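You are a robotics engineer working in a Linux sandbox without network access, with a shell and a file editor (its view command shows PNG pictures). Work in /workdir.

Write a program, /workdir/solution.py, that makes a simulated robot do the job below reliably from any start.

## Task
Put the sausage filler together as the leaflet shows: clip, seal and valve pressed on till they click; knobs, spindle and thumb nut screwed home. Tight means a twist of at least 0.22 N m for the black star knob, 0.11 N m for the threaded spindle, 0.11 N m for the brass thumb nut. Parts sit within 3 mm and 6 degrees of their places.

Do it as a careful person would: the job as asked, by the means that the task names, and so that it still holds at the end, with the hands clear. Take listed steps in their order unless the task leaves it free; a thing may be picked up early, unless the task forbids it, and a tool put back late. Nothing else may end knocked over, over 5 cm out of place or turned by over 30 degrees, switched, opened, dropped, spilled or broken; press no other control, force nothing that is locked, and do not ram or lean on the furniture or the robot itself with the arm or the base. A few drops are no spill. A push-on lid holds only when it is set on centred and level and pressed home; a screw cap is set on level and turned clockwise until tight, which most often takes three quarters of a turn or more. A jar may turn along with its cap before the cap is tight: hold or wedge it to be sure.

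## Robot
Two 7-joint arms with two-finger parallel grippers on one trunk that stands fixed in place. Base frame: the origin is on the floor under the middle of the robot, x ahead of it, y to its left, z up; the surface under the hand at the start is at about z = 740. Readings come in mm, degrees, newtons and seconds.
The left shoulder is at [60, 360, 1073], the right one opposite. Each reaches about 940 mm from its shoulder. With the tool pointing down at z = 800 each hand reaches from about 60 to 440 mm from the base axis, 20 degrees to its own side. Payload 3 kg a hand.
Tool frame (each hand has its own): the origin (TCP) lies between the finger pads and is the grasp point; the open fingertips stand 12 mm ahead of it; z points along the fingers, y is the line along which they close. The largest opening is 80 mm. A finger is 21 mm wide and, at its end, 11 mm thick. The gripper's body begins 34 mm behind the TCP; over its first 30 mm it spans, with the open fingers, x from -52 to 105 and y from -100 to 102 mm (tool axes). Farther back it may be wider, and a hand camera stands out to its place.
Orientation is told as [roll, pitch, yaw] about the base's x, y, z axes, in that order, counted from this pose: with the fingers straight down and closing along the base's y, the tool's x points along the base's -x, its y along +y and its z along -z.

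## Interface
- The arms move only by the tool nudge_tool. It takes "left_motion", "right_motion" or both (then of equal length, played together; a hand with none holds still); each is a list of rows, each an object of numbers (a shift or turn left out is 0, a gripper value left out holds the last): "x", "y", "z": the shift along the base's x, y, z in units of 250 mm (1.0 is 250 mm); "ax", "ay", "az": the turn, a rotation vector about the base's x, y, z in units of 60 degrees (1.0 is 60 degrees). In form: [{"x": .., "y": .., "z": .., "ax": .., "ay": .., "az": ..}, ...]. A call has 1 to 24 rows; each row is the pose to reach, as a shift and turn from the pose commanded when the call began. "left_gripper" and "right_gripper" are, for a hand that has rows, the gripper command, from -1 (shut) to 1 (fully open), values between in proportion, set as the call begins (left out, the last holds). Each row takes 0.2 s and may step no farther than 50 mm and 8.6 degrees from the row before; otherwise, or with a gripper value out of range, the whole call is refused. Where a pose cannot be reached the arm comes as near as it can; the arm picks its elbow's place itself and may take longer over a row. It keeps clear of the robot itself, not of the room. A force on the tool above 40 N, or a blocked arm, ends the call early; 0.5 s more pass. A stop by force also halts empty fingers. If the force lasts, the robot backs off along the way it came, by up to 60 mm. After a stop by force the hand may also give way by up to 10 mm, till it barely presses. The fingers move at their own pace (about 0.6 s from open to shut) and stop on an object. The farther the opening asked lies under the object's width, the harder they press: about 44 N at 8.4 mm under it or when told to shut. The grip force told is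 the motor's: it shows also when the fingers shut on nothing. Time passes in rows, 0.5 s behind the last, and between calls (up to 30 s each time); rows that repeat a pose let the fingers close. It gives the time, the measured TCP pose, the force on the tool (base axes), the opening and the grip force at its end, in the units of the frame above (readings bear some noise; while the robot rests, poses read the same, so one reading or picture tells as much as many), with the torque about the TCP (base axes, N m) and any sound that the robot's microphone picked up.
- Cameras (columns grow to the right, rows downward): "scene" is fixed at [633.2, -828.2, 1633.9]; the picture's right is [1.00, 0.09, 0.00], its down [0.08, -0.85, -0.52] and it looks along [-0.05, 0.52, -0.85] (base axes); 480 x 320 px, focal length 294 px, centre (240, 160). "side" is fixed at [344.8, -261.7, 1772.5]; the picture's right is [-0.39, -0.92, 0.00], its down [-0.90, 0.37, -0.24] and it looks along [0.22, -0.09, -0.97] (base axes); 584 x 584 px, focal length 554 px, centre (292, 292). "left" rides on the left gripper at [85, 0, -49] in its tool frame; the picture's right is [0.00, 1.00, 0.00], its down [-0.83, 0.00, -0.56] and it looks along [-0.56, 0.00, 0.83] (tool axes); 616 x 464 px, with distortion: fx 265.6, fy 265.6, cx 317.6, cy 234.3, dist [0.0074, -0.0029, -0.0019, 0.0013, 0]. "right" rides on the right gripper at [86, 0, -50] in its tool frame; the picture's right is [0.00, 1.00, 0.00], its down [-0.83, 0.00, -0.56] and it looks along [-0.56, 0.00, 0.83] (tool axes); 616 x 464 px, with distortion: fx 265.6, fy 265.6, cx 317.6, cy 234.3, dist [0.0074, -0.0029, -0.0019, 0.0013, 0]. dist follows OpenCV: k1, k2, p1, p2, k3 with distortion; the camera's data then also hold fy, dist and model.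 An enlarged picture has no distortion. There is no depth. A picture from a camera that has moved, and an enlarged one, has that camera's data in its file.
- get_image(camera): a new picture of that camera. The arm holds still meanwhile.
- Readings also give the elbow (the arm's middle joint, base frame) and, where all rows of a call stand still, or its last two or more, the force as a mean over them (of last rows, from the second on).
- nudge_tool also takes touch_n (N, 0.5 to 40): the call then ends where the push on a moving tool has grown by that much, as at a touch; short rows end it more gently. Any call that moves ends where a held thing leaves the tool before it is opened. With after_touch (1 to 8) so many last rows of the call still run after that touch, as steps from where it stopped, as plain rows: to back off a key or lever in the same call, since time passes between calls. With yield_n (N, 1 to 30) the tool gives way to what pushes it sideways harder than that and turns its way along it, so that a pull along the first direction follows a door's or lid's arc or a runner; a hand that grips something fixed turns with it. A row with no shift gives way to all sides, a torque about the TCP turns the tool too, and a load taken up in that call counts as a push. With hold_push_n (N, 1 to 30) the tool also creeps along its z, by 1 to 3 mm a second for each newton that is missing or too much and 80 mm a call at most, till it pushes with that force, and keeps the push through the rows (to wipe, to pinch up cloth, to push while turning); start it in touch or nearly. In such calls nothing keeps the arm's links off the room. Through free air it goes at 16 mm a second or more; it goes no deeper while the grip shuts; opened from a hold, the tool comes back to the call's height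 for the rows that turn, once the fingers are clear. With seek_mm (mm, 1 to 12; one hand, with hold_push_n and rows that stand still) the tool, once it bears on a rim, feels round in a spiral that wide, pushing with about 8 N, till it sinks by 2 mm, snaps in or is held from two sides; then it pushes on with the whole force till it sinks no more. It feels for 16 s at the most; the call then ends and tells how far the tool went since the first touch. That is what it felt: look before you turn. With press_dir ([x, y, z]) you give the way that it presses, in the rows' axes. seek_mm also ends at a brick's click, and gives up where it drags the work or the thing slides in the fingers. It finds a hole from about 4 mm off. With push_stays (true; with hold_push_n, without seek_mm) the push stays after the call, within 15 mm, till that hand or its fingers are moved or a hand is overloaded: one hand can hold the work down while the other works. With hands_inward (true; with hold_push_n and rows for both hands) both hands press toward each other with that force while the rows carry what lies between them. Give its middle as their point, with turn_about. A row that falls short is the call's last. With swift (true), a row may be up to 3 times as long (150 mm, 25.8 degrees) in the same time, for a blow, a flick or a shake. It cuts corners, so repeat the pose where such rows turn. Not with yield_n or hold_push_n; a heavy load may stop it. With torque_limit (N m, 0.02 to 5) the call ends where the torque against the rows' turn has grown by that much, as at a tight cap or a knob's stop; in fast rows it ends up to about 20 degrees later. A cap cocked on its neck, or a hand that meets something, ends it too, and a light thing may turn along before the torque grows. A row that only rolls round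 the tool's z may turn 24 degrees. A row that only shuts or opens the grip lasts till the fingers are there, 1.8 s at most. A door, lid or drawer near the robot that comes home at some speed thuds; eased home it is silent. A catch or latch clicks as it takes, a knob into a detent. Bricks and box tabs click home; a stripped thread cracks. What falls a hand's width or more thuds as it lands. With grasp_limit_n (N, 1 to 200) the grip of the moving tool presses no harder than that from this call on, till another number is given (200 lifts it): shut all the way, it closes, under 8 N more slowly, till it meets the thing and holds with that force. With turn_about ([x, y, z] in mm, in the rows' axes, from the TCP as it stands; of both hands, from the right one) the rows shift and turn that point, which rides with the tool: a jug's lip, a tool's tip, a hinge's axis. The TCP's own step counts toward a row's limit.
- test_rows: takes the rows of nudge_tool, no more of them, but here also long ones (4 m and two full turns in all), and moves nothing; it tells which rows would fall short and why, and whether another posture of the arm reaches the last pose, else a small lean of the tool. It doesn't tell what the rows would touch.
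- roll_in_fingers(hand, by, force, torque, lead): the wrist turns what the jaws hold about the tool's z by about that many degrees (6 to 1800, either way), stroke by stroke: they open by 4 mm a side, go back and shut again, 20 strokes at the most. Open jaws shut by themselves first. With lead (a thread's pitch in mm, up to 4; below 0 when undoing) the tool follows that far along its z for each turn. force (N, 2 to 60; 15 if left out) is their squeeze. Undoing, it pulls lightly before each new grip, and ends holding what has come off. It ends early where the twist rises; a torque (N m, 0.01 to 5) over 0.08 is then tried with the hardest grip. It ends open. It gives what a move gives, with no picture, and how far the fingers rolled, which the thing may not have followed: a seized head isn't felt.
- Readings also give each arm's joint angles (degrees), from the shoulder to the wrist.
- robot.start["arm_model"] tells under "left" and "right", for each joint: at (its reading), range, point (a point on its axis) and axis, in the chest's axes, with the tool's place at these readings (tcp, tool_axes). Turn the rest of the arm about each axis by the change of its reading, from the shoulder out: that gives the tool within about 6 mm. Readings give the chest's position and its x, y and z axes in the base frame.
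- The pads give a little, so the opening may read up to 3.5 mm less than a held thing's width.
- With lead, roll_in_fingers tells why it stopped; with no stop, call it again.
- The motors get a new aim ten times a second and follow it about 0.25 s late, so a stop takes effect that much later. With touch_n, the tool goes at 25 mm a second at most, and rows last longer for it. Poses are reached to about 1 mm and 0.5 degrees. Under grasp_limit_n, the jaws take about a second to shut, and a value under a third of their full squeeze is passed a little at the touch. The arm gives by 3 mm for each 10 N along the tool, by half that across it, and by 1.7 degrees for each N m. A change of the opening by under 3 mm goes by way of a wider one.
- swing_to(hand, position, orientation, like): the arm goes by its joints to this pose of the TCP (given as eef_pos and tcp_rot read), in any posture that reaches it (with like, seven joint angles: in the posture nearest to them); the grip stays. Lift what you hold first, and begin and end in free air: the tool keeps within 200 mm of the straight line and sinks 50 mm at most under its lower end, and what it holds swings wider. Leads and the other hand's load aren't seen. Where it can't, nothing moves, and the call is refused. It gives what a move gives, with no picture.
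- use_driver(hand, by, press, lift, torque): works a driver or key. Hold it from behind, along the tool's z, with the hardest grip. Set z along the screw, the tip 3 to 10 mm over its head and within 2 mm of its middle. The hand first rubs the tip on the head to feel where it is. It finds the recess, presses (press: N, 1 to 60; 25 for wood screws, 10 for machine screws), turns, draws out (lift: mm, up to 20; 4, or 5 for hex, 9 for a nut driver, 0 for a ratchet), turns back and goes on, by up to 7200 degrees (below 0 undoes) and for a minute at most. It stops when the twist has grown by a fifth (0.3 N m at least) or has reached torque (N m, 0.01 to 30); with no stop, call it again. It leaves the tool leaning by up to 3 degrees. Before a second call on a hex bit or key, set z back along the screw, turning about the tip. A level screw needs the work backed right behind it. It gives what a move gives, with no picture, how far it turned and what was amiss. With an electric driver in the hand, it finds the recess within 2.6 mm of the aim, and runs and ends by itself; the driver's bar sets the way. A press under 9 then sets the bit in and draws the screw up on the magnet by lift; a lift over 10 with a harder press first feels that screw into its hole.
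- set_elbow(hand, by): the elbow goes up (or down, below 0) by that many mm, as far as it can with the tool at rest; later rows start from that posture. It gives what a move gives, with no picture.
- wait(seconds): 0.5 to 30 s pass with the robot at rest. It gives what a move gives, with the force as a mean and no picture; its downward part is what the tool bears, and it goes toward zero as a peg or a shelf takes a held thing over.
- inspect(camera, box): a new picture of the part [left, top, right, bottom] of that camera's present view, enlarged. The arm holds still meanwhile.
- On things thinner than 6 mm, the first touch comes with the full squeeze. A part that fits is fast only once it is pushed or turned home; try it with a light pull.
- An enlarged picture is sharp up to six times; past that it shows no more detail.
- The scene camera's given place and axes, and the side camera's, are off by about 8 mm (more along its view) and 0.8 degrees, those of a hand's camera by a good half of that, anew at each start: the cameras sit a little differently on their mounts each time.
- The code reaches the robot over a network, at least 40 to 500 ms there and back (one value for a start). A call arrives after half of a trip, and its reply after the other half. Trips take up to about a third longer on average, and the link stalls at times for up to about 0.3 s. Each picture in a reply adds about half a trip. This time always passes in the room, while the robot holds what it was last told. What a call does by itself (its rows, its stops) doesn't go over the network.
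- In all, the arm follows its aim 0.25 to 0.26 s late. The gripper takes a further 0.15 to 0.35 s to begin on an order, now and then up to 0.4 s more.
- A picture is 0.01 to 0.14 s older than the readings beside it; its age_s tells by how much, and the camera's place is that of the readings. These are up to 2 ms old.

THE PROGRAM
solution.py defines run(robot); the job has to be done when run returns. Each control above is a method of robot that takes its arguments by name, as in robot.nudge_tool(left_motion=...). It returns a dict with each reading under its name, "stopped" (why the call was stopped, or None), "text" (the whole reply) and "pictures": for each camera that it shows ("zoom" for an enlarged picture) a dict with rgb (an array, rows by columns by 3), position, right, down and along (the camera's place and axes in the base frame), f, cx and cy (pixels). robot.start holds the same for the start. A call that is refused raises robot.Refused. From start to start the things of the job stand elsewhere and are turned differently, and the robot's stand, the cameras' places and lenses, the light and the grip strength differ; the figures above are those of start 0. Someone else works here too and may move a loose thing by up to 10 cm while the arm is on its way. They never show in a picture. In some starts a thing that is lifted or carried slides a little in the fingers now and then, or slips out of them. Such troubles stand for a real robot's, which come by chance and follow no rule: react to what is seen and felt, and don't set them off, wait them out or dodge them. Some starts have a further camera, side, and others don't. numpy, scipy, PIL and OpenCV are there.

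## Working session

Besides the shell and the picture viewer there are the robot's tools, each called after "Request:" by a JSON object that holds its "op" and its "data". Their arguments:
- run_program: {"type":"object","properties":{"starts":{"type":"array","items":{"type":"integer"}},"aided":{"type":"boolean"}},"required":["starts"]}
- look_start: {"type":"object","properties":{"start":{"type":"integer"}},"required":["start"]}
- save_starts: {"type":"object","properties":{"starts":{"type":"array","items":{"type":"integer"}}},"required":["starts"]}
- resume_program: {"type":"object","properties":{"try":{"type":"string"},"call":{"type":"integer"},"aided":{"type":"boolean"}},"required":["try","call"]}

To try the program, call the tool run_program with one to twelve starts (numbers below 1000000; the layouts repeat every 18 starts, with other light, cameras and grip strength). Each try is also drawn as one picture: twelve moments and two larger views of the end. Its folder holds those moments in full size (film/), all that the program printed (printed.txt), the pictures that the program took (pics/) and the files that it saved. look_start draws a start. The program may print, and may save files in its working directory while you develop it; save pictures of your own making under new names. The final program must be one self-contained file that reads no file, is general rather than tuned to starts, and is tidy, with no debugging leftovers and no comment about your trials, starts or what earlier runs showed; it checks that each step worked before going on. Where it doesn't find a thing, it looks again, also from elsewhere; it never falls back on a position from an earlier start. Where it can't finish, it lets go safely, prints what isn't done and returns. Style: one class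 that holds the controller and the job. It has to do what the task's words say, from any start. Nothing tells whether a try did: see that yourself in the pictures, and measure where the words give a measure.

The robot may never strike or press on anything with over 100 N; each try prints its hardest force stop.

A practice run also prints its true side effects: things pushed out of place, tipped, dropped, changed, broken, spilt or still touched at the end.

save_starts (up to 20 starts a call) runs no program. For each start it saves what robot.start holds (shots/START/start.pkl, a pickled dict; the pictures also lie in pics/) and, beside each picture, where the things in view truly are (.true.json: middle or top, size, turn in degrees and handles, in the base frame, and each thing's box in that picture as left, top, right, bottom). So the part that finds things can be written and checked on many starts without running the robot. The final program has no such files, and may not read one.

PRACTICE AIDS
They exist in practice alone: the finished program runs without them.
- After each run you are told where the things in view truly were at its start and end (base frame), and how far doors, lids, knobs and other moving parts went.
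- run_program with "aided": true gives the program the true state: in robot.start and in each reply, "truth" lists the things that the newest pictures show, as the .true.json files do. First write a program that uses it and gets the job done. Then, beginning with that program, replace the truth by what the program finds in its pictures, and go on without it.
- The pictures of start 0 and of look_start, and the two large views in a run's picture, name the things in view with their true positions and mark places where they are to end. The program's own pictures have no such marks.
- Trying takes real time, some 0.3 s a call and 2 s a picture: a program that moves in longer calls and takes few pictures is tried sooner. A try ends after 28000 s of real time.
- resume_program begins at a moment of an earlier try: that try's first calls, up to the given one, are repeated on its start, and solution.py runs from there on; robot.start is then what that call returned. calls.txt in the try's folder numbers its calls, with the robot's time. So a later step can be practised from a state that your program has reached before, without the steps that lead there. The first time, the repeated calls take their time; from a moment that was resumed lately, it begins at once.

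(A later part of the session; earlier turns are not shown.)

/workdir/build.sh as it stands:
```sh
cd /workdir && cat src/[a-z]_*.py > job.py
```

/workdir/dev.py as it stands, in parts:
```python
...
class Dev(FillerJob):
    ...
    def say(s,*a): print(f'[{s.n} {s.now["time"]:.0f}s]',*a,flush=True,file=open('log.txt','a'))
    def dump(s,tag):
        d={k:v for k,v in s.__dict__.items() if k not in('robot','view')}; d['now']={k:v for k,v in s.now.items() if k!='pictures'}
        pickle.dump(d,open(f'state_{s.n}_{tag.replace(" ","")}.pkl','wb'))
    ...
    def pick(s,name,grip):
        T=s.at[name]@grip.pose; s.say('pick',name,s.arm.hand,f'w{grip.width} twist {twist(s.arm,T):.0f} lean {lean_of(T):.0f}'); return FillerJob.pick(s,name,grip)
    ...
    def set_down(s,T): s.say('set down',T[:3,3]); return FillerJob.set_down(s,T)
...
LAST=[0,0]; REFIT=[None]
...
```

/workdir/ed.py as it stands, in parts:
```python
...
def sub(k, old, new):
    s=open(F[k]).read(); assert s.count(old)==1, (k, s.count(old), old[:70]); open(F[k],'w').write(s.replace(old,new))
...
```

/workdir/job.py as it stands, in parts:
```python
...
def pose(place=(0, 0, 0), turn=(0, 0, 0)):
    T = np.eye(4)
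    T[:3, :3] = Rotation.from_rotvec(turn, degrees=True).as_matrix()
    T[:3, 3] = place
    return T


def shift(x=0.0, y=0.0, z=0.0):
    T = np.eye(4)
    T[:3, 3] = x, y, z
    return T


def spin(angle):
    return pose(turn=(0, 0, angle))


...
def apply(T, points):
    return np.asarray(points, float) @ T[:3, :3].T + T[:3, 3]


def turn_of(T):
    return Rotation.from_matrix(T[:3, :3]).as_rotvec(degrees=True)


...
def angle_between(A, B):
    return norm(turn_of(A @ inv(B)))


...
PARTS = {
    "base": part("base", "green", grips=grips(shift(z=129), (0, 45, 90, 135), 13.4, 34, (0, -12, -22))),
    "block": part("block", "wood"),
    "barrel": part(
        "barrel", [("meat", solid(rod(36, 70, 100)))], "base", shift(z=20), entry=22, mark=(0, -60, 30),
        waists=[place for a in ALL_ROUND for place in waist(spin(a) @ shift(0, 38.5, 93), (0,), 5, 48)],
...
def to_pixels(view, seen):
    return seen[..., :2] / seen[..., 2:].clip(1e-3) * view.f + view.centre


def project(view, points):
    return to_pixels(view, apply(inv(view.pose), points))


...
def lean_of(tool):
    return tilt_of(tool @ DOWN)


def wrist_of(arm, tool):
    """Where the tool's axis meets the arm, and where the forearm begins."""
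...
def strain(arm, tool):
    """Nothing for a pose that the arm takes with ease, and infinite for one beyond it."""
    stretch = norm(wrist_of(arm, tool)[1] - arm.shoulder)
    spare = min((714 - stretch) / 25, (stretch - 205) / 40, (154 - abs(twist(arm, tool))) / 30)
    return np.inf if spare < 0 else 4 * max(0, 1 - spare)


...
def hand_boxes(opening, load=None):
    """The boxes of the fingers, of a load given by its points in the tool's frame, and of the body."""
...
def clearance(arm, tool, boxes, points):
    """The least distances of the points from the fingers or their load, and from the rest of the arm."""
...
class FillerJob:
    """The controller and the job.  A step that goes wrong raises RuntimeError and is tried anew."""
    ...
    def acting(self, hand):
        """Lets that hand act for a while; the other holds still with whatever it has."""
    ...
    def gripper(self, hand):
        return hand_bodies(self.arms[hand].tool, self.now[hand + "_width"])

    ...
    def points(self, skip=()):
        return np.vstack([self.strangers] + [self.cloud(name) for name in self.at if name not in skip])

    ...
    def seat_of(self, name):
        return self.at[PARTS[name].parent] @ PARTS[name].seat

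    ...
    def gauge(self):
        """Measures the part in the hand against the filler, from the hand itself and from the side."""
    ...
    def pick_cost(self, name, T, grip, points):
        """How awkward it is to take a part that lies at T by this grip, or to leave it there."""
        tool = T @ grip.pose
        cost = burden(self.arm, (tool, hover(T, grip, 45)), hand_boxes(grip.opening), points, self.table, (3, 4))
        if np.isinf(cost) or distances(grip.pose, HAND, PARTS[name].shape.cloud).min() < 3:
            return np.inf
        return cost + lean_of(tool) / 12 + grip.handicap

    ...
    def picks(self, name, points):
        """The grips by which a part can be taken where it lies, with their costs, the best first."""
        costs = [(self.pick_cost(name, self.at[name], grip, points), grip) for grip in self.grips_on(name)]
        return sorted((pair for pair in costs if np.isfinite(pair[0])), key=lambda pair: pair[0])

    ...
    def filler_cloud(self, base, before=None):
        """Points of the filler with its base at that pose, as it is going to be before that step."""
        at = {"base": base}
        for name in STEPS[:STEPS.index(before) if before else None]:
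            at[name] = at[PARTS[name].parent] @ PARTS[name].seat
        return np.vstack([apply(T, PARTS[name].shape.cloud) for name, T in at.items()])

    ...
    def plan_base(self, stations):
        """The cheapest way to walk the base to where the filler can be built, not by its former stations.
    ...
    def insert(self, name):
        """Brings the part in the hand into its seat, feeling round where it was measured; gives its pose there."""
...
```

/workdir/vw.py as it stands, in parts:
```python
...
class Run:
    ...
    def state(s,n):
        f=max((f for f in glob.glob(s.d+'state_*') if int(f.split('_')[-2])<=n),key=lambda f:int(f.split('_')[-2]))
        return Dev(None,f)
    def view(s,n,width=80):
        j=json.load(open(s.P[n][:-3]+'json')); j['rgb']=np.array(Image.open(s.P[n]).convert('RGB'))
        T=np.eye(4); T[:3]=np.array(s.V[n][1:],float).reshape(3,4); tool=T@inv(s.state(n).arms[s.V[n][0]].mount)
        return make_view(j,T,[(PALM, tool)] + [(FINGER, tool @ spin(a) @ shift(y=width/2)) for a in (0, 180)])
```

```bash
cd /workdir; sed -n '/===== barrel/,/TROUBLE/p' runs/039_start22/log.txt | head -34 | sed -E 's/\[ +/[/g; s/ +/ /g' | cut -c1-190; grep -E "calibrated" runs/039_start22/log.txt;  grep -E "^\[(2[3-9][0-9]|30[0-9]) " runs/039_start22/log.txt | sed -E 's/\[ +/[/g; s/ +/ /g' | cut -c1-170
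```

```text
[39 102s] ===== barrel real 93s
[44 110s] #1 study barrel [630.4 72.2 740. ] q0.72 err [0.1 -1.5 0. ] yaw 0.3 tilt 0.0/0 
[45 110s] pick barrel right w3.6 twist -66 lean 0
[50 119s] #2 measure barrel [631.4 72.8 740. ] q0.91 err [1.2 -1. 0. ] yaw 0.3 tilt 0.0/0 
[58 130s] #3 load1 barrel [631.8 73.6 772. ] q0.92 err [1. -0.2 0.1] yaw -1.1 tilt 0.7/0 slid [-0.5 -0.1 -0.1] [-0.5 0.6 -0.5]
[67 143s] #4 filler base [649.7 -135.3 740. ] q0.62 err [0.2 0.6 -0. ] yaw 0.1 tilt 0.0/0 moved [0.9 0.4] -0.3
[72 155s] #5 side base [649.7 -135.3 740. ] q0.89 err [0.2 0.6 -0. ] yaw 0.1 tilt 0.0/0 cam [715. 249.1 943.7] [0.5 4.6 3.6]
[72 155s] #6 load2 barrel [648.2 -136.3 789.8] q0.81 err [0.2 0. 0.8] yaw -0.7 tilt 0.1/1 slid [0.2 0.2 -0.7] [-0.1 -0.1 -0. ]
[75 169s] [609.4 -134.7 856.2] w 3.2 F [-0.3 -0.4 -3.9] {'touch_n': 3} stopped in row 9 TOUCH
[76 170s] [610.5 -135.6 856.4] w 3.2 F [0.4 -0.2 -5.4] {'touch_n': 4} stopped in row 2 TOUCH
[77 172s] [610.8 -134.9 856.6] w 3.2 F [0.9 -0.2 -6.2] {'touch_n': 6} stopped in row 6 TOUCH
[78 174s] [610.3 -134.1 855.6] w 3.2 F [0.1 -0.2 -2.7] {'touch_n': 9} stopped in row 7 TOUCH
[79 176s] push False [-0. -0.3 26.5]
[82 177s] #7 filler base [648.8 -135.7 740. ] q0.72 err [-0.7 0.2 -0. ] yaw 0.5 tilt 0.0/0 moved [-0.9 -0.4] 0.4
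[84 177s] #8 side base [648.8 -135.7 740. ] q0.85 err [-0.7 0.2 -0. ] yaw 0.5 tilt 0.0/0 cam [711. 248.9 942.8] [-1.7 2.2 1.4]
[84 177s] #9 load2 barrel [649.8 -136.4 785.9] q0.52 err [-0.5 -1.9 5.8] yaw 1.4 tilt 0.6/1 slid [1.3 0.5 0.2] [0.4 0.4 -1.3]
[87 192s] [611.2 -134.4 859.2] w 3.2 F [-1.4 0.4 -6.3] {'touch_n': 3} stopped in row 5 TOUCH
[88 194s] [610.4 -133.3 856.5] w 3.2 F [0.3 0.4 -5. ] {'touch_n': 4} stopped in row 6 TOUCH
[89 196s] [610. -133.1 856.3] w 3.2 F [-0.2 0.2 -4.6] {'touch_n': 6} stopped in row 6 TOUCH
[90 197s] [610.7 -132.7 856.2] w 3.2 F [1.3 0. -2.6] {'touch_n': 9} stopped in row 4 TOUCH
[91 200s] push False [0.5 0.2 26.3]
[95 201s] #10 filler base [649. -135.3 740. ] q0.77 err [-0.5 0.6 -0. ] yaw 0.5 tilt 0.0/0 moved [0.2 0.4] 0.1
[97 201s] #11 side base [649. -135.3 740. ] q0.86 err [-0.5 0.6 -0. ] yaw 0.5 tilt 0.0/0 cam [710.9 249.4 943.1] [-0.9 1.3 0.8]
[97 201s] #12 load2 barrel [648.7 -136.9 786.1] q0.54 err [-0.2 -1. 6.1] yaw 1.5 tilt 0.6/0 slid [0.2 0.1 -0.1] [-0.1 0.6 -0. ]
[100 216s] [610. -134.3 856.5] w 3.2 F [-0.9 -0.1 -5.7] {'touch_n': 3} stopped in row 6 TOUCH
[101 218s] [609.7 -134.2 856.3] w 3.2 F [0.5 0.5 -5.7] {'touch_n': 4} stopped in row 4 TOUCH
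[102 220s] [610. -133.8 856.8] w 3.2 F [0.7 0. -4.4] {'touch_n': 6} stopped in row 6 TOUCH
[103 222s] [611. -133.4 856.2] w 3.2 F [0. -0.2 -3.5] {'touch_n': 9} stopped in row 6 TOUCH
[104 224s] push False [0.9 -0.3 25.5]
[110 236s] [612.8 -134.6 855.8] w 3.2 F [-0.7 -0.1 -4.7] {'touch_n': 3} stopped in row 8 TOUCH
[111 237s] [612.2 -133.4 856.2] w 3.2 F [-0.8 -0.9 -5.9] {'touch_n': 4} stopped in row 3 TOUCH
[112 239s] [612.1 -133.2 856. ] w 3.2 F [0.2 -0.4 -4.7] {'touch_n': 6} stopped in row 5 TOUCH
[113 241s] [612. -133.2 856. ] w 3.2 F [-0.7 0.2 -4.4] {'touch_n': 9} stopped in row 6 TOUCH
[114 243s] push False [0.6 1.5 26. ]
[32 67s] calibrated [ 90.4   2.7 -50.1] table 740.0 0.86 err [-0.7  0.2 -0. ] yaw 0.4 tilt 0.0/0
[230 490s] #18 study barrel [613.9 77.1 740. ] q0.69 err [0.9 -0. 0. ] yaw -0.0 tilt 0.0/0 
[231 490s] pick barrel right w3.6 twist 0 lean 0
[236 499s] #19 measure barrel [615. 77.4 740. ] q0.95 err [2.1 0.3 0. ] yaw -0.0 tilt 0.0/0 
[242 508s] #20 load1 barrel [613.3 79.3 772.6] q0.94 err [-1.3 1. -0.3] yaw -1.5 tilt 0.5/0 slid [0.3 0.1 -0.2] [-0.3 0.1 -1.3]
[251 521s] #21 filler base [649.6 -135.3 740. ] q0.72 err [0.1 -0.5 -0. ] yaw 0.5 tilt 0.0/0 moved [-0.4 -0. ] -0.1
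[256 534s] #22 side base [649.6 -135.3 740. ] q0.82 err [0.1 -0.5 -0. ] yaw 0.5 tilt 0.0/0 cam [711.5 238.6 938.8] [0.2 -0.5 1. ]
[256 534s] #23 load2 barrel [650.1 -135.7 788.4] q0.58 err [-0. -0.6 6.3] yaw 2.9 tilt 0.2/0 slid [1.3 0.2 0.3] [0.1 0.1 -1.3]
[259 548s] [611.5 -133.5 857.5] w 3.3 F [-0.3 -0.1 -6. ] {'touch_n': 3} stopped in row 8 TOUCH
[260 550s] [609.9 -133.1 856. ] w 3.3 F [0.3 0.5 -5.4] {'touch_n': 4} stopped in row 5 TOUCH
[261 552s] [610. -133.1 856.1] w 3.3 F [-1.1 -0.1 -5.8] {'touch_n': 6} stopped in row 4 TOUCH
[262 553s] [610.3 -133.2 855.8] w 3.3 F [-0.6 -0.9 -3.2] {'touch_n': 9} stopped in row 5 TOUCH
[263 556s] push False [0.8 -0.7 25.8]
[266 557s] #24 filler base [649.1 -135.4 740. ] q0.82 err [-0.4 -0.6 -0. ] yaw 0.4 tilt 0.0/0 moved [-0.6 -0.1] -0.1
[268 557s] #25 side base [649.1 -135.4 740. ] q0.83 err [-0.4 -0.6 -0. ] yaw 0.4 tilt 0.0/0 cam [711.3 237.7 938.4] [-0. -0.7 0.3]
[268 557s] #26 load2 barrel [649.4 -139.4 780.6] q0.64 err [-0.3 -2.1 0.6] yaw -9.5 tilt 0.3/0 slid [-4.4 -0.6 5.7] [0.1 0.3 12. ]
[272 565s] #27 filler base [649. -134.8 740. ] q0.70 err [-0.5 0.1 -0. ] yaw 0.5 tilt 0.0/0 moved [-0. 0.6] 0.2
[274 565s] #28 side base [649. -134.8 740. ] q0.86 err [-0.5 0.1 -0. ] yaw 0.5 tilt 0.0/0 cam [711.2 240.1 938.6] [-0.1 0.8 0.2]
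[274 565s] #29 load2 barrel [648.2 -131.5 786.7] q0.91 err [-0.4 0.4 0.7] yaw 1.1 tilt 0.3/0 slid [3.5 0. -0.9] [-0.3 -0.2 -10.7]
[278 574s] #30 filler base [649. -135. 740.] q0.72 err [-0.5 -0.1 -0. ] yaw 0.6 tilt 0.0/0 moved [-0. -0.2] 0.0
[280 574s] #31 side base [649. -135. 740.] q0.86 err [-0.5 -0.1 -0. ] yaw 0.6 tilt 0.0/0 cam [710.1 240. 938.6] [-0.6 0.4 0.1]
[280 574s] #32 load2 barrel [649. -134.7 785.9] q0.92 err [0. -0.2 0.9] yaw 0.4 tilt 0.2/0 slid [-0.6 -0.2 0. ] [-0.1 -0.1 1.2]
[283 587s] [610.8 -134.2 857. ] w 3.3 F [-0.4 1. -4.8] {'touch_n': 3} stopped in row 19 TOUCH
[283 587s] push True [-0.1 0.1 1.2]
[287 591s] #33 filler base [649.2 -134.5 740. ] q0.76 err [-0.3 0.3 -0. ] yaw 0.7 tilt 0.0/0 moved [0.2 0.4] 0.1
[289 591s] #34 side base [649.2 -134.5 740. ] q0.83 err [-0.3 0.3 -0. ] yaw 0.7 tilt 0.0/0 cam [709.8 240.6 937.5] [-0.4 0.5 -0.5]
[289 591s] #35 review barrel [649.4 -134.7 760. ] q0.79 err [-0.6 -0.6 0. ] yaw 1.5 tilt 0.0/0 off 0.2
[297 608s] #36 study barrel [649.4 -134.7 760. ] q0.91 err [-0.6 -0.3 0. ] yaw 0.4 tilt 0.0/0 
[297 608s] ===== nozzle real 581s
[298 608s] pick nozzle right w19.3 twist -135 lean 32
[302 615s] !!!!! TROUBLE not in sight where it was: base
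[303 619s] SEARCH base
[309 626s] ===== nozzle real 606s
```

```bash
cd /workdir; grep -n "def refit" -A22 src/*.py | cut -d- -f3- ; grep -n "def search(" -A40 src/d_vision.py | cut -d- -f2-; cat vw.py; python - <<'E'
import cv2,numpy as np,glob
ims=[cv2.imread(glob.glob(f'/workdir/runs/039_start22/o{k:03d}*')[0]) for k in (6,9)]
cv2.imwrite('/workdir/m.png',np.vstack(ims))
E
```

```text
src/d_vision.py:201:def refit(views, shape, expected, poses, shifts, frame, slack, others, lead=0.12):
    """Fits a shape where it is expected, unless one of the poses with a shift fits better by that lead."""
    def fitted(T):
        found = fit(views, [(shape, T)], frame, slack, (4, 3, 2, 1.2, 1, 1), others)
        return Record(pose=found.motion @ T, quality=found.quality)

    near = fitted(expected)
    if near.quality > 1 - 1.7 * lead:
        return near
    far = fitted(search(views, shape, poses, shifts, 1.5, others)[0])
    return far if far.quality > near.quality + lead else near
181:def search(views, shape, poses, shifts, tolerance, others=()):
    """The pose, out of all poses with all shifts, whose edges the pictures bear out best, and its score."""
    best, best_score = poses[0], -np.inf
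    for T in poses:
        scores = np.zeros(len(shifts))
        middle = apply(T, shape.cloud.mean(0))
        for view in views:
            scale = pixels_per_mm(view, middle)
            step = max(2.5, 3 * scale)
            points, normals, contour = outline(view, [(shape, T)], others, step)
            way = np.round(np.arctan2(normals[:, 1], normals[:, 0]) * 8 / np.pi).astype(int) % 8
            pixels = project(view, points) + (project(view, middle + shifts) - project(view, middle))[:, None]
            u, v = np.moveaxis(pixels.clip(0, view.size - 1).astype(int), -1, 0)
            clear = edge_maps(view, int(np.clip(round(tolerance * scale), 1, 9)))[way, v, u]
            scores += (clear / 255 - 0.33) @ np.where(contour, 1, 0.5) * step / scale
        if scores.max() > best_score:
            best, best_score = shift(*shifts[scores.argmax()]) @ T, scores.max()
    return best, best_score


def refit(views, shape, expected, poses, shifts, frame, slack, others, lead=0.12):
    """Fits a shape where it is expected, unless one of the poses with a shift fits better by that lead."""
    def fitted(T):
        found = fit(views, [(shape, T)], frame, slack, (4, 3, 2, 1.2, 1, 1), others)
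        return Record(pose=found.motion @ T, quality=found.quality)

    near = fitted(expected)
    if near.quality > 1 - 1.7 * lead:
        return near
    far = fitted(search(views, shape, poses, shifts, 1.5, others)[0])
    return far if far.quality > near.quality + lead else near
"""views of a run, by call number"""
from dev import *
import json,sys,glob
from PIL import Image
class Run:
    def __init__(s,d):
        s.d=d=glob.glob('runs/'+d+'*')[0]+'/'
        s.V={int(l.split()[0]):l.split()[1:] for l in open(d+'views.txt')}
        s.P=dict(zip(s.V,sorted(glob.glob(d+'pics/*_zoom.png'),key=lambda f:int(f.split('/')[-1].split('_')[0]))))
    def state(s,n):
        f=max((f for f in glob.glob(s.d+'state_*') if int(f.split('_')[-2])<=n),key=lambda f:int(f.split('_')[-2]))
        return Dev(None,f)
    def view(s,n,width=80):
        j=json.load(open(s.P[n][:-3]+'json')); j['rgb']=np.array(Image.open(s.P[n]).convert('RGB'))
        T=np.eye(4); T[:3]=np.array(s.V[n][1:],float).reshape(3,4); tool=T@inv(s.state(n).arms[s.V[n][0]].mount)
        return make_view(j,T,[(PALM, tool)] + [(FINGER, tool @ spin(a) @ shift(y=width/2)) for a in (0, 180)])
```

View /workdir/m.png

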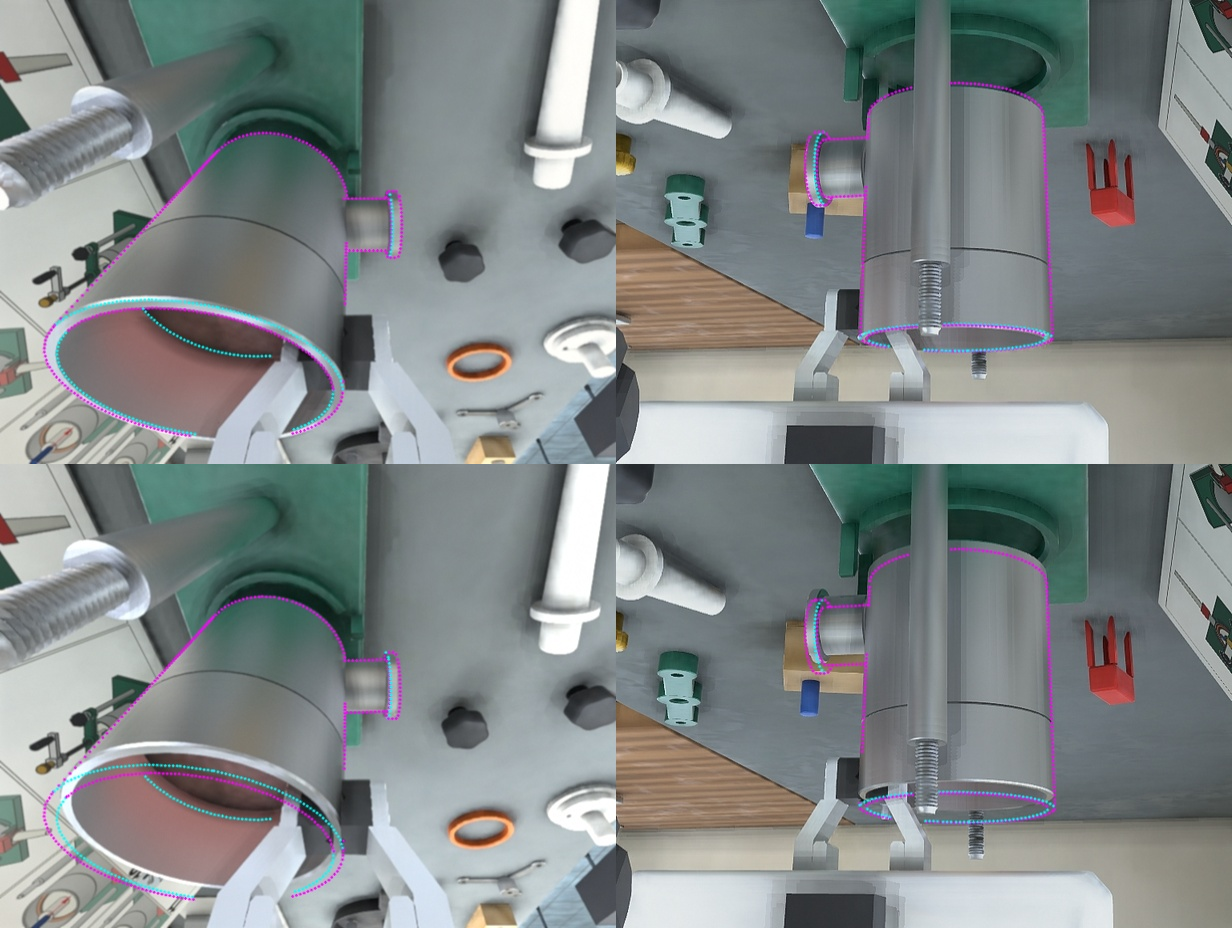

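```bash
cd /workdir; grep -n "^def project" -B8 -A6 src/d_vision.py | cut -d- -f2-; cat > t21.py <<'E'
from vw import *
R=Run('039_start22')
def case(first):
    j=R.state(39); j.say=print; j.note=lambda *a,**k:None; j.watching=True
    ns=[n for n in R.V if n>=first][:4]
    Vs=[R.view(n,3.2) for n in ns]
    tool=Vs[0].pose@inv(j.arm.mount); j.arm.tool=tool; j.now['right_width']=3.2
    j.arms['left'].tool=Vs[2].pose@inv(j.arms['left'].mount)
    for v in Vs: v.gripper=j.gripper('left')+j.gripper('right')
    seat=j.seat_of('barrel'); g=min(PARTS['barrel'].grips,key=lambda g:angle_between(seat@g.pose,tool))
    j.at.pop('barrel'); j.held=Record(name='barrel',grip=g.pose,width=3.6)
    it=iter(Vs); j.look=lambda *a:next(it)
    t=time.time(); FillerJob.gauge(j); d=inv(j.held.grip)@g.pose
    print(ns,d[:3,3],turn_of(d),round(LAST[0],2),round(time.time()-t,1))
for f in (66,81,94,250,265,271): case(f)
E
python t21.py 2>&1 | tail -12; cp job.py /tmp/job_old.py; cat > /tmp/e.py <<'E'
import sys; sys.path.insert(0,'/workdir')
from ed import *
sub('D','''            pixels = project(view, points) + (project(view, middle + shifts) - project(view, middle))[:, None]
''','''            pixels = to_pixels(view, apply(inv(view.pose), points) + (shifts @ view.pose[:3, :3])[:, None])
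''')
E
python /tmp/e.py; sh build.sh; python t21.py 2>&1 | tail
```

```text
def seen_from(view, camera):
    return Record(**{**vars(view), "pose": camera})


def to_pixels(view, seen):
    return seen[..., :2] / seen[..., 2:].clip(1e-3) * view.f + view.centre


27:def project(view, points):
    return to_pixels(view, apply(inv(view.pose), points))


def pixels_per_mm(view, point):
    return view.f / max(apply(inv(view.pose), point)[2], 20)

[66, 67, 71, 72] [0. 0. 0.] [0. 0. 0.] 0.29 7.9
[81, 82, 83, 84] [0. 0. 0.] [0. 0. 0.] 0.28 6.7
[94, 95, 96, 97] [0. 0. 0.] [0. 0. 0.] 0.3 6.4
[250, 251, 255, 256] [0. 0. 0.] [0. 0. 0.] 0.25 6.1
[265, 266, 267, 268] [0. 0. 0.] [0. 0. 0.] 0.27 5.4
[271, 272, 273, 274] [13.8 -1.1  3.9] [  0.6  -2.9 -16.1] 0.6 6.0
[66, 67, 71, 72] [0. 0. 0.] [0. 0. 0.] 0.29 7.1
[81, 82, 83, 84] [0. 0. 0.] [0. 0. 0.] 0.27 6.1
[94, 95, 96, 97] [0. 0. 0.] [0. 0. 0.] 0.28 5.5
[250, 251, 255, 256] [0. 0. 0.] [0. 0. 0.] 0.25 7.2
[265, 266, 267, 268] [0. 0. 0.] [0. 0. 0.] 0.27 6.3
[271, 272, 273, 274] [ 9.6 -0.9  4.7] [ -0.4   0.3 -14.4] 0.86 5.0
```

```bash
cd /workdir; sed -i 's/key=lambda g:angle_between(seat@g.pose,tool))/key=lambda g:angle_between(seat@g.pose,tool)+norm((seat@g.pose-tool)[:2,3]))/' t21.py; cp job.py /tmp/job_new.py; cp /tmp/job_old.py job.py; python t21.py 2>&1 | tail -12;  sh build.sh; python t21.py 2>&1 | tail
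```

```text
[66, 67, 71, 72] [ 0.3  0.2 -1.4] [-0.4  0.2 -0.9] 0.84 4.4
[81, 82, 83, 84] [1.4 0.6 0.1] [-0.1  0.2 -1.7] 0.52 6.8
[94, 95, 96, 97] [-0.1  0.3  5. ] [-0.3  0.   3.5] 0.69 5.3
[250, 251, 255, 256] [1.5 0.2 0.1] [-0.3  0.1 -2.5] 0.56 7.1
[265, 266, 267, 268] [-0.3  0.3  0.4] [-0.2  0.   0.2] 0.55 9.4
[271, 272, 273, 274] [-0.4  0.4  4.5] [-0.3  0.3  0.4] 0.91 8.1
[66, 67, 71, 72] [ 0.3  0.2 -1.3] [-0.4  0.2 -0.9] 0.85 9.4
[81, 82, 83, 84] [-0.2  0.4  3.8] [-0.3  0.1  0.3] 0.9 8.3
[94, 95, 96, 97] [-0.2  0.4  4. ] [-0.4  0.7  0.2] 0.88 8.6
[250, 251, 255, 256] [-0.6  0.3  4.5] [-0.4  0.2  0.7] 0.86 8.5
[265, 266, 267, 268] [-0.3  0.4  4.6] [-0.4  0.3  0.4] 0.89 8.2
[271, 272, 273, 274] [-0.1  0.4  4.6] [-0.4  0.3 -0. ] 0.88 7.3
```

```bash
cd /workdir; cat > sol_shove.py <<'E'
import os
os.environ['OMP_NUM_THREADS']=os.environ['OPENBLAS_NUM_THREADS']='1'
import sys; sys.path.insert(0,'/workdir')
from dev import *
class Lay(Dev):
    """practice: puts parts down close to the filler on purpose, to rehearse pushing them clear"""
    skip=False
    def make_room(s):
        if not s.skip: Dev.make_room(s)
    def option(s,name,places):
        pts=s.points([name]); B=s.at['base']
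        later=np.vstack([pts,s.filler_cloud(B,'nozzle')]); P=s.picks(name,pts)[:12]
        opts=[]
        for T in places:
            if KDTree(later[later[:,2]>T[2,3]+3]).query(apply(T,PARTS[name].shape.cloud))[0].min()<4: continue
            o=min([(c+s.pick_cost(name,T,g,pts),k) for k,(c,g) in enumerate(P)],default=(np.inf,0))
            if np.isfinite(o[0]): opts.append((o[0]+50*any(np.isfinite(s.pick_cost(name,T,g,later)) for g in PARTS[name].grips),P[o[1]][1],T))
        return min(opts,key=lambda o:o[0],default=None)
    def places(s,name):
        B=s.at['base']
        if name=='nozzle': return [B@shift(x,y)@spin(a)@PARTS['nozzle'].rest for x in (-50,-25,0,25,50) for y in (-95,-110,-125) for a in (0,20,-20,180,160,200)]
        return [B@shift(x,y) for x in (-30,0,30) for y in (-80,-95,92)]+[B@shift(x,y,20) for x in (52,-52) for y in (-30,40)]
    def mount(s,name):
        if name=='clip': raise GeneratorExit
        if name=='barrel' and not hasattr(s,'laid'):
            s.laid=1; s.make_room()
            for n in ('nozzle','knob 1'):
                o=s.option(n,s.places(n)); s.say('===== lay',n,o and (o[0],(inv(s.at['base'])@o[2])[:3,3]))
                if o: s.pick(n,o[1]); s.set_down(o[2])
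        s.skip=name=='barrel'
        return Dev.mount(s,name)
def run(robot):
    j=Lay(robot)
    try: j.run()
    except GeneratorExit: pass
    except Exception: traceback.print_exc(file=sys.stdout); j.dump('fail')
    j.say('real',time.time()-j.t0,'cpu',time.process_time())
E
cat > t18.py <<'E'
from sol_shove import *
import glob
for f in sorted(glob.glob('runs/03[3-9]*/state_*_nozzle.pkl'))[::2]:
    j=Lay(None,f)
    if j.held or 'barrel' not in j.holder: continue
    j.at.pop('barrel'); j.holder.pop('barrel')
    print(f,[(lambda o:o and (round(o[0]),(inv(j.at['base'])@o[2])[:3,3]))(j.option(n,j.places(n))) for n in ('nozzle','knob 1')],flush=True)
E
timeout 300 python t18.py
```

```text
runs/033_start18/state_99_nozzle.pkl [(12, array([   0. , -125. ,   16.7])), (6, array([-30., -80.,   0.]))]
runs/033_start22/state_87_nozzle.pkl [(12, array([   0. , -125. ,   16.7])), (7, array([-30., -80.,   0.]))]
runs/033_start26/state_119_nozzle.pkl [(17, array([   0. , -125. ,   16.7])), (5, array([-30.,  92.,   0.]))]
runs/033_start32/state_142_nozzle.pkl [(5, array([  -0. , -110. ,   16.7])), (6, array([-30., -80.,   0.]))]
runs/033_start35/state_151_nozzle.pkl [(9, array([   0. , -125. ,   16.7])), (64, array([ -0., -95.,   0.]))]
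runs/034_start22/state_171_nozzle.pkl [(11, array([   0. , -125. ,   16.7])), (7, array([-30., -80.,   0.]))]
runs/034_start33/state_327_nozzle.pkl [(17, array([   0. , -125. ,   16.7])), (4, array([30., 92.,  0.]))]
runs/034_start37/state_407_nozzle.pkl [(9, array([   0. , -125. ,   16.7])), (6, array([-30., -80.,   0.]))]
runs/036_start20/state_136_nozzle.pkl [(9, array([ -50. , -125. ,   16.7])), (5, array([-30.,  92.,   0.]))]
runs/036_start36/state_130_nozzle.pkl [(12, array([   0. , -125. ,   16.7])), (7, array([-30., -80.,   0.]))]
runs/037_start20/state_136_nozzle.pkl [(9, array([ -50. , -125. ,   16.7])), (5, array([-30.,  92.,  -0.]))]
runs/037_start39/state_88_nozzle.pkl [(11, array([  -0. , -125. ,   16.7])), (10, array([-30., -80.,  -0.]))]
runs/038_start22/state_108_nozzle.pkl [None, (8, array([ 30., -80.,   0.]))]
runs/038_start22/state_110_nozzle.pkl [None, (8, array([ 30., -80.,   0.]))]
runs/038_start22/state_112_nozzle.pkl [None, (8, array([ 30., -80.,   0.]))]
runs/038_start22/state_114_nozzle.pkl [None, (8, array([ 30., -80.,   0.]))]
runs/038_start22/state_83_nozzle.pkl [(11, array([  -0. , -125. ,   16.7])), (8, array([-30., -80.,   0.]))]
runs/039_start22/state_297_nozzle.pkl [(11, array([  -0. , -125. ,   16.7])), (8, array([-30., -80.,   0.]))]
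runs/039_start39/state_88_nozzle.pkl [(11, array([   0. , -125. ,   16.7])), (9, array([-30., -80.,  -0.]))]
```

```bash
cd /workdir; cp sol_shove.py solution.py
```

```text
(no output)
```

Request:
{"op": "run_program", "data": {"starts": [22,20], "aided": true}}

```text
start 22: the program ran to its end; ended at 460 s after 204 calls; force stops 0; side effects: none; picture: runs/040_start22/film.png
truly, at the start (base frame, mm): green filler base middle [655.0, -136.0, 819.0], turned -92.0 degrees; filled steel barrel middle [626.0, 86.0, 790.0], turned -161.0 degrees; white nozzle middle [480.0, -177.0, 754.0], turned 98.0 degrees; white piston middle [357.0, 84.0, 760.0], turned -1.0 degrees; green bridge bar middle [378.0, -417.0, 747.0], turned -114.0 degrees; crank middle [598.0, -563.0, 762.0], turned -27.0 degrees; red nozzle clip middle [719.0, -334.0, 764.0], turned 108.0 degrees; orange seal ring middle [460.0, 133.0, 744.0], turned 25.0 degrees; blue air valve middle [522.0, -314.0, 781.0], turned -108.0 degrees; black star knob middle [426.0, -73.0, 753.0], turned -1.0 degrees; black star knob middle [518.0, -53.0, 753.0], turned -99.0 degrees; threaded spindle middle [571.0, -331.0, 803.0], turned -108.0 degrees; brass thumb nut middle [405.0, -256.0, 751.0], turned -111.0 degrees; black crown knob middle [498.0, 315.0, 753.0], turned -90.0 degrees; three-armed crown middle [403.0, 285.0, 749.0], turned -90.0 degrees; spindle block middle [551.0, -324.0, 757.0], turned -108.0 degrees
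truly, at the end (base frame, mm): green filler base middle [655.0, -136.0, 819.0], turned -92.0 degrees; filled steel barrel middle [638.0, -136.0, 810.0], turned -91.0 degrees; white nozzle middle [556.0, -134.0, 781.0], turned -91.0 degrees; white piston middle [357.0, 84.0, 760.0], turned -1.0 degrees; green bridge bar middle [378.0, -417.0, 747.0], turned -114.0 degrees; crank middle [598.0, -563.0, 762.0], turned -27.0 degrees; red nozzle clip middle [719.0, -334.0, 764.0], turned 108.0 degrees; orange seal ring middle [460.0, 133.0, 744.0], turned 25.0 degrees; blue air valve middle [522.0, -314.0, 781.0], turned -108.0 degrees; black star knob middle [426.0, -73.0, 753.0], turned -1.0 degrees; black star knob middle [518.0, -49.0, 753.0], turned -102.0 degrees; threaded spindle middle [571.0, -331.0, 803.0], turned -108.0 degrees; brass thumb nut middle [405.0, -256.0, 751.0], turned -111.0 degrees; spindle block middle [551.0, -324.0, 757.0], turned -108.0 degrees; sausage filler leaflet middle [846.0, -70.0, 873.0], turned -90.0 degrees; carrot round middle [395.0, 724.0, 761.0], turned -53.0 degrees
Trying again, since not in sight where it was: nozzle.

start 20: the program ran to its end; ended at 611 s after 203 calls; force stops 0; side effects: none; picture: runs/040_start20/film.png
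truly, at the start (base frame, mm): green filler base middle [768.0, -214.0, 819.0], turned 6.0 degrees; filled steel barrel middle [547.0, 134.0, 790.0], turned 124.0 degrees; white nozzle middle [509.0, -75.0, 754.0], turned 60.0 degrees; white piston middle [788.0, 48.0, 760.0], turned 144.0 degrees; green bridge bar middle [615.0, -445.0, 747.0], turned -104.0 degrees; crank middle [512.0, -293.0, 762.0], turned -104.0 degrees; red nozzle clip middle [600.0, -208.0, 764.0], turned -31.0 degrees; orange seal ring middle [618.0, -38.0, 744.0], turned -31.0 degrees; blue air valve middle [816.0, -390.0, 781.0], turned -100.0 degrees; black star knob middle [641.0, -592.0, 753.0], turned 145.0 degrees; black star knob middle [709.0, -394.0, 753.0], turned 158.0 degrees; threaded spindle middle [867.0, -399.0, 803.0], turned -100.0 degrees; brass thumb nut middle [810.0, -496.0, 751.0], turned -141.0 degrees; three-armed crown middle [553.0, 285.0, 749.0], turned -90.0 degrees
truly, at the end (base frame, mm): green filler base middle [760.0, -262.0, 819.0], turned -25.0 degrees; filled steel barrel middle [752.0, -279.0, 810.0], turned -26.0 degrees; white nozzle middle [714.0, -409.0, 754.0], turned 135.0 degrees; white piston middle [788.0, 48.0, 760.0], turned 144.0 degrees; green bridge bar middle [615.0, -445.0, 747.0], turned -104.0 degrees; crank middle [512.0, -293.0, 762.0], turned -104.0 degrees; red nozzle clip middle [600.0, -208.0, 764.0], turned -31.0 degrees; orange seal ring middle [618.0, -38.0, 744.0], turned -31.0 degrees; blue air valve middle [816.0, -390.0, 781.0], turned -100.0 degrees; black star knob middle [641.0, -592.0, 753.0], turned 145.0 degrees; black star knob middle [773.0, -172.0, 753.0], turned 95.0 degrees; threaded spindle middle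 [867.0, -399.0, 803.0], turned -100.0 degrees; brass thumb nut middle [810.0, -496.0, 751.0], turned -141.0 degrees; blue dripping dish middle [140.0, -673.0, 754.0], turned -180.0 degrees; rotisserie middle [-10.0, -838.0, 807.0], turned -180.0 degrees
Trying again, since there is no way to take the knob 1.
Trying again, since there is no way to take the knob 1.
Trying again, since there is no way to take the knob 1.
Trying again, since there is no way to take the knob 1.
Trying again, since there is no way to take the knob 1.
Trying again, since there is no way to take the knob 1.
Trying again, since there is no way to take the knob 1.
Trying again, since there is no way to take the knob 1.
Trying again, since there is no way to take the knob 1.
Giving up, since there is no way to take the knob 1. Not done: nozzle, clip, piston, seal, valve, bridge, knob 1, knob 2, spindle, crank, nut
```

```bash
cd /workdir; for r in 22 20; do grep -E "=====|TROUBLE|RECOV|pick|set down|hove|HOVE|SEARCH|push |pivot|examine|File" runs/040_start$r/log.txt | cut -c1-160 | head -50; echo; done
```

```text
[38 111s] ===== lay nozzle (np.float64(11.568721101202975), array([   0. , -125. ,   16.7]))
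[38 111s] pick nozzle right w19.3 twist -142 lean 19
[50 138s] set down [ 524.  -131.6  756.7]
[59 155s] ===== lay knob 1 (np.float64(7.772730628411592), array([-30., -80.,   0.]))
[59 155s] pick knob 1 right w33.7 twist 37 lean 12
[63 162s] !!!!! TROUBLE not in sight where it was: nozzle
[64 166s] SEARCH nozzle
[70 178s] ===== barrel real 148s
[75 186s] pick barrel right w3.6 twist -66 lean 0
[103 246s]   push True  [0.3 0.  0.2]
[117 267s] ===== nozzle real 229s
[117 267s] SHOVE nozzle right [ 524.4 -135.4  756.7]
[127 318s] SEARCH nozzle
[134 326s] shoved True [ 444.2 -130.1  756.7] 96.79999999505853
[135 326s] pick nozzle right w20 twist -1 lean 0
[148 354s] set down [ 507.7 -476.8  757.4]
[158 371s] pick nozzle right w19.3 twist -113 lean 7
[196 445s]   push True  [-0.  -0.4 -0.4]

[40 115s] pick knob 1 right w33.7 twist -34 lean 0
[53 141s] set down [ 725. -525.  740.]
[61 152s] pivot 1.0 [ 757.2 -264.7] -27
[75 177s] ===== lay nozzle (np.float64(6.429279212602787), array([   0. , -125. ,   16.7]))
[75 177s] pick nozzle right w19.3 twist -18 lean 5
[84 199s] set down [ 705.2 -378.2  756.7]
[93 217s] ===== lay knob 1 (np.float64(4.325647208633745), array([-30.,  92.,   0.]))
[93 217s] pick knob 1 right w33.7 twist 97 lean 0
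[104 237s] set down [ 772.2 -169.6  740. ]
[113 253s] ===== barrel real 211s
[119 262s] pick barrel right w3.6 twist 33 lean 0
[146 323s]   push True  [-0.1 -0.   1. ]
[159 343s] ===== nozzle real 296s
[159 343s] SHOVE nozzle right [ 705.  -376.7  756.7]
[168 375s] SEARCH nozzle
[175 386s] shoved True [ 729.9 -413.5  756.7] 96.79999998603974
[175 386s] SHOVE nozzle right [ 729.9 -413.5  756.7]
[185 424s] SEARCH nozzle
[192 436s] shoved True [ 694.  -389.3  756.7] 96.7999999961332
[192 436s] SHOVE knob 1 right [ 771.9 -170.3  740. ]
[192 436s] shoved False [ 771.9 -170.3  740. ] 8.537736462515939e-07
[192 436s] SHOVE knob 1 left [ 771.9 -170.3  740. ]
[192 436s] shoved False [ 771.9 -170.3  740. ] 8.537736462515939e-07
[192 436s] !!!!! TROUBLE there is no way to take the knob 1
[193 456s] ===== nozzle real 395s
[193 456s] SHOVE knob 1 right [ 771.9 -170.3  740. ]
[193 456s] shoved False [ 771.9 -170.3  740. ] 8.537736462515939e-07
[193 456s] SHOVE knob 1 left [ 771.9 -170.3  740. ]
[193 456s] shoved False [ 771.9 -170.3  740. ] 8.537736462515939e-07
[193 456s] !!!!! TROUBLE there is no way to take the knob 1
[194 472s] ===== nozzle real 417s
[194 472s] SHOVE knob 1 right [ 771.9 -170.3  740. ]
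[194 472s] shoved False [ 771.9 -170.3  740. ] 8.537736462515939e-07
[194 472s] SHOVE knob 1 left [ 771.9 -170.3  740. ]
[194 472s] shoved False [ 771.9 -170.3  740. ] 8.537736462515939e-07
[194 472s] !!!!! TROUBLE there is no way to take the knob 1
[195 486s] ===== nozzle real 434s
[195 486s] SHOVE knob 1 right [ 771.9 -170.3  740. ]
[195 486s] shoved False [ 771.9 -170.3  740. ] 8.537736462515939e-07
[195 486s] SHOVE knob 1 left [ 771.9 -170.3  740. ]
[195 486s] shoved False [ 771.9 -170.3  740. ] 8.537736462515939e-07
[195 486s] !!!!! TROUBLE there is no way to take the knob 1
[196 503s] ===== nozzle real 455s
[196 503s] SHOVE knob 1 right [ 771.9 -170.3  740. ]
[196 503s] shoved False [ 771.9 -170.3  740. ] 8.537736462515939e-07
[196 503s] SHOVE knob 1 left [ 771.9 -170.3  740. ]
[196 503s] shoved False [ 771.9 -170.3  740. ] 8.537736462515939e-07
[196 503s] !!!!! TROUBLE there is no way to take the knob 1
[197 518s] ===== nozzle real 473s
[197 518s] SHOVE knob 1 right [ 771.9 -170.3  740. ]
```

```bash
cd /workdir; cat > t18.py <<'E'
import sys; sys.path.insert(0,'/workdir')
from dev import *
import glob
last=lambda r:sorted(glob.glob(f'runs/{r}/state_*_trouble.pkl'),key=lambda f:int(f.split('_')[2]))[-1]
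j=Dev(None,last('040_start20')); n='knob 1'
pts=j.points([n]); T=j.at[n]
for hand in ('right','left'):
  with j.acting(hand):
    best=[]
    for g in PARTS[n].grips:
        tool=T@g.pose
        best.append((round(min(clearance(j.arm,tool,hand_boxes(g.opening),pts)),1),round(strain(j.arm,tool),1),round(lean_of(tool)),round(norm(wrist_of(j.arm,tool)[1]-j.arm.shoulder))))
    print(hand,sorted(best)[::-1][:12])
s=j.strangers; print(s[norm(s[:,:2]-T[:2,3],axis=1)<220][:,:].min(0,initial=1e9),len(s[norm(s[:,:2]-T[:2,3],axis=1)<220]))
print(j.plan_base([])[:2])
E
python t18.py
```

```text
right [(np.float64(11.6), inf, 24, 715), (np.float64(11.4), inf, 12, 684), (np.float64(8.2), inf, 35, 746), (np.float64(1.7), np.float64(2.8), 0, 657), (np.float64(1.3), np.float64(3.4), 15, 668), (np.float64(0.8), np.float64(3.8), 30, 685), (np.float64(0.5), inf, 30, 762), (np.float64(0.5), inf, 30, 762), (np.float64(-0.5), inf, 35, 746), (np.float64(-2.2), inf, 0, 657), (np.float64(-3.8), np.float64(0.0), 35, 634), (np.float64(-3.8), 0, 35, 634)]
left [(np.float64(11.6), inf, 24, 797), (np.float64(11.4), inf, 12, 800), (np.float64(8.2), inf, 35, 797), (np.float64(1.7), inf, 0, 807), (np.float64(1.3), inf, 15, 777), (np.float64(0.8), inf, 30, 755), (np.float64(0.5), inf, 30, 848), (np.float64(0.5), inf, 30, 848), (np.float64(-0.5), inf, 35, 797), (np.float64(-2.2), inf, 0, 807), (np.float64(-3.8), inf, 35, 727), (np.float64(-3.8), inf, 35, 727)]
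[ 885.  -302.5  770. ] 406
([], {'knob 1'})
```

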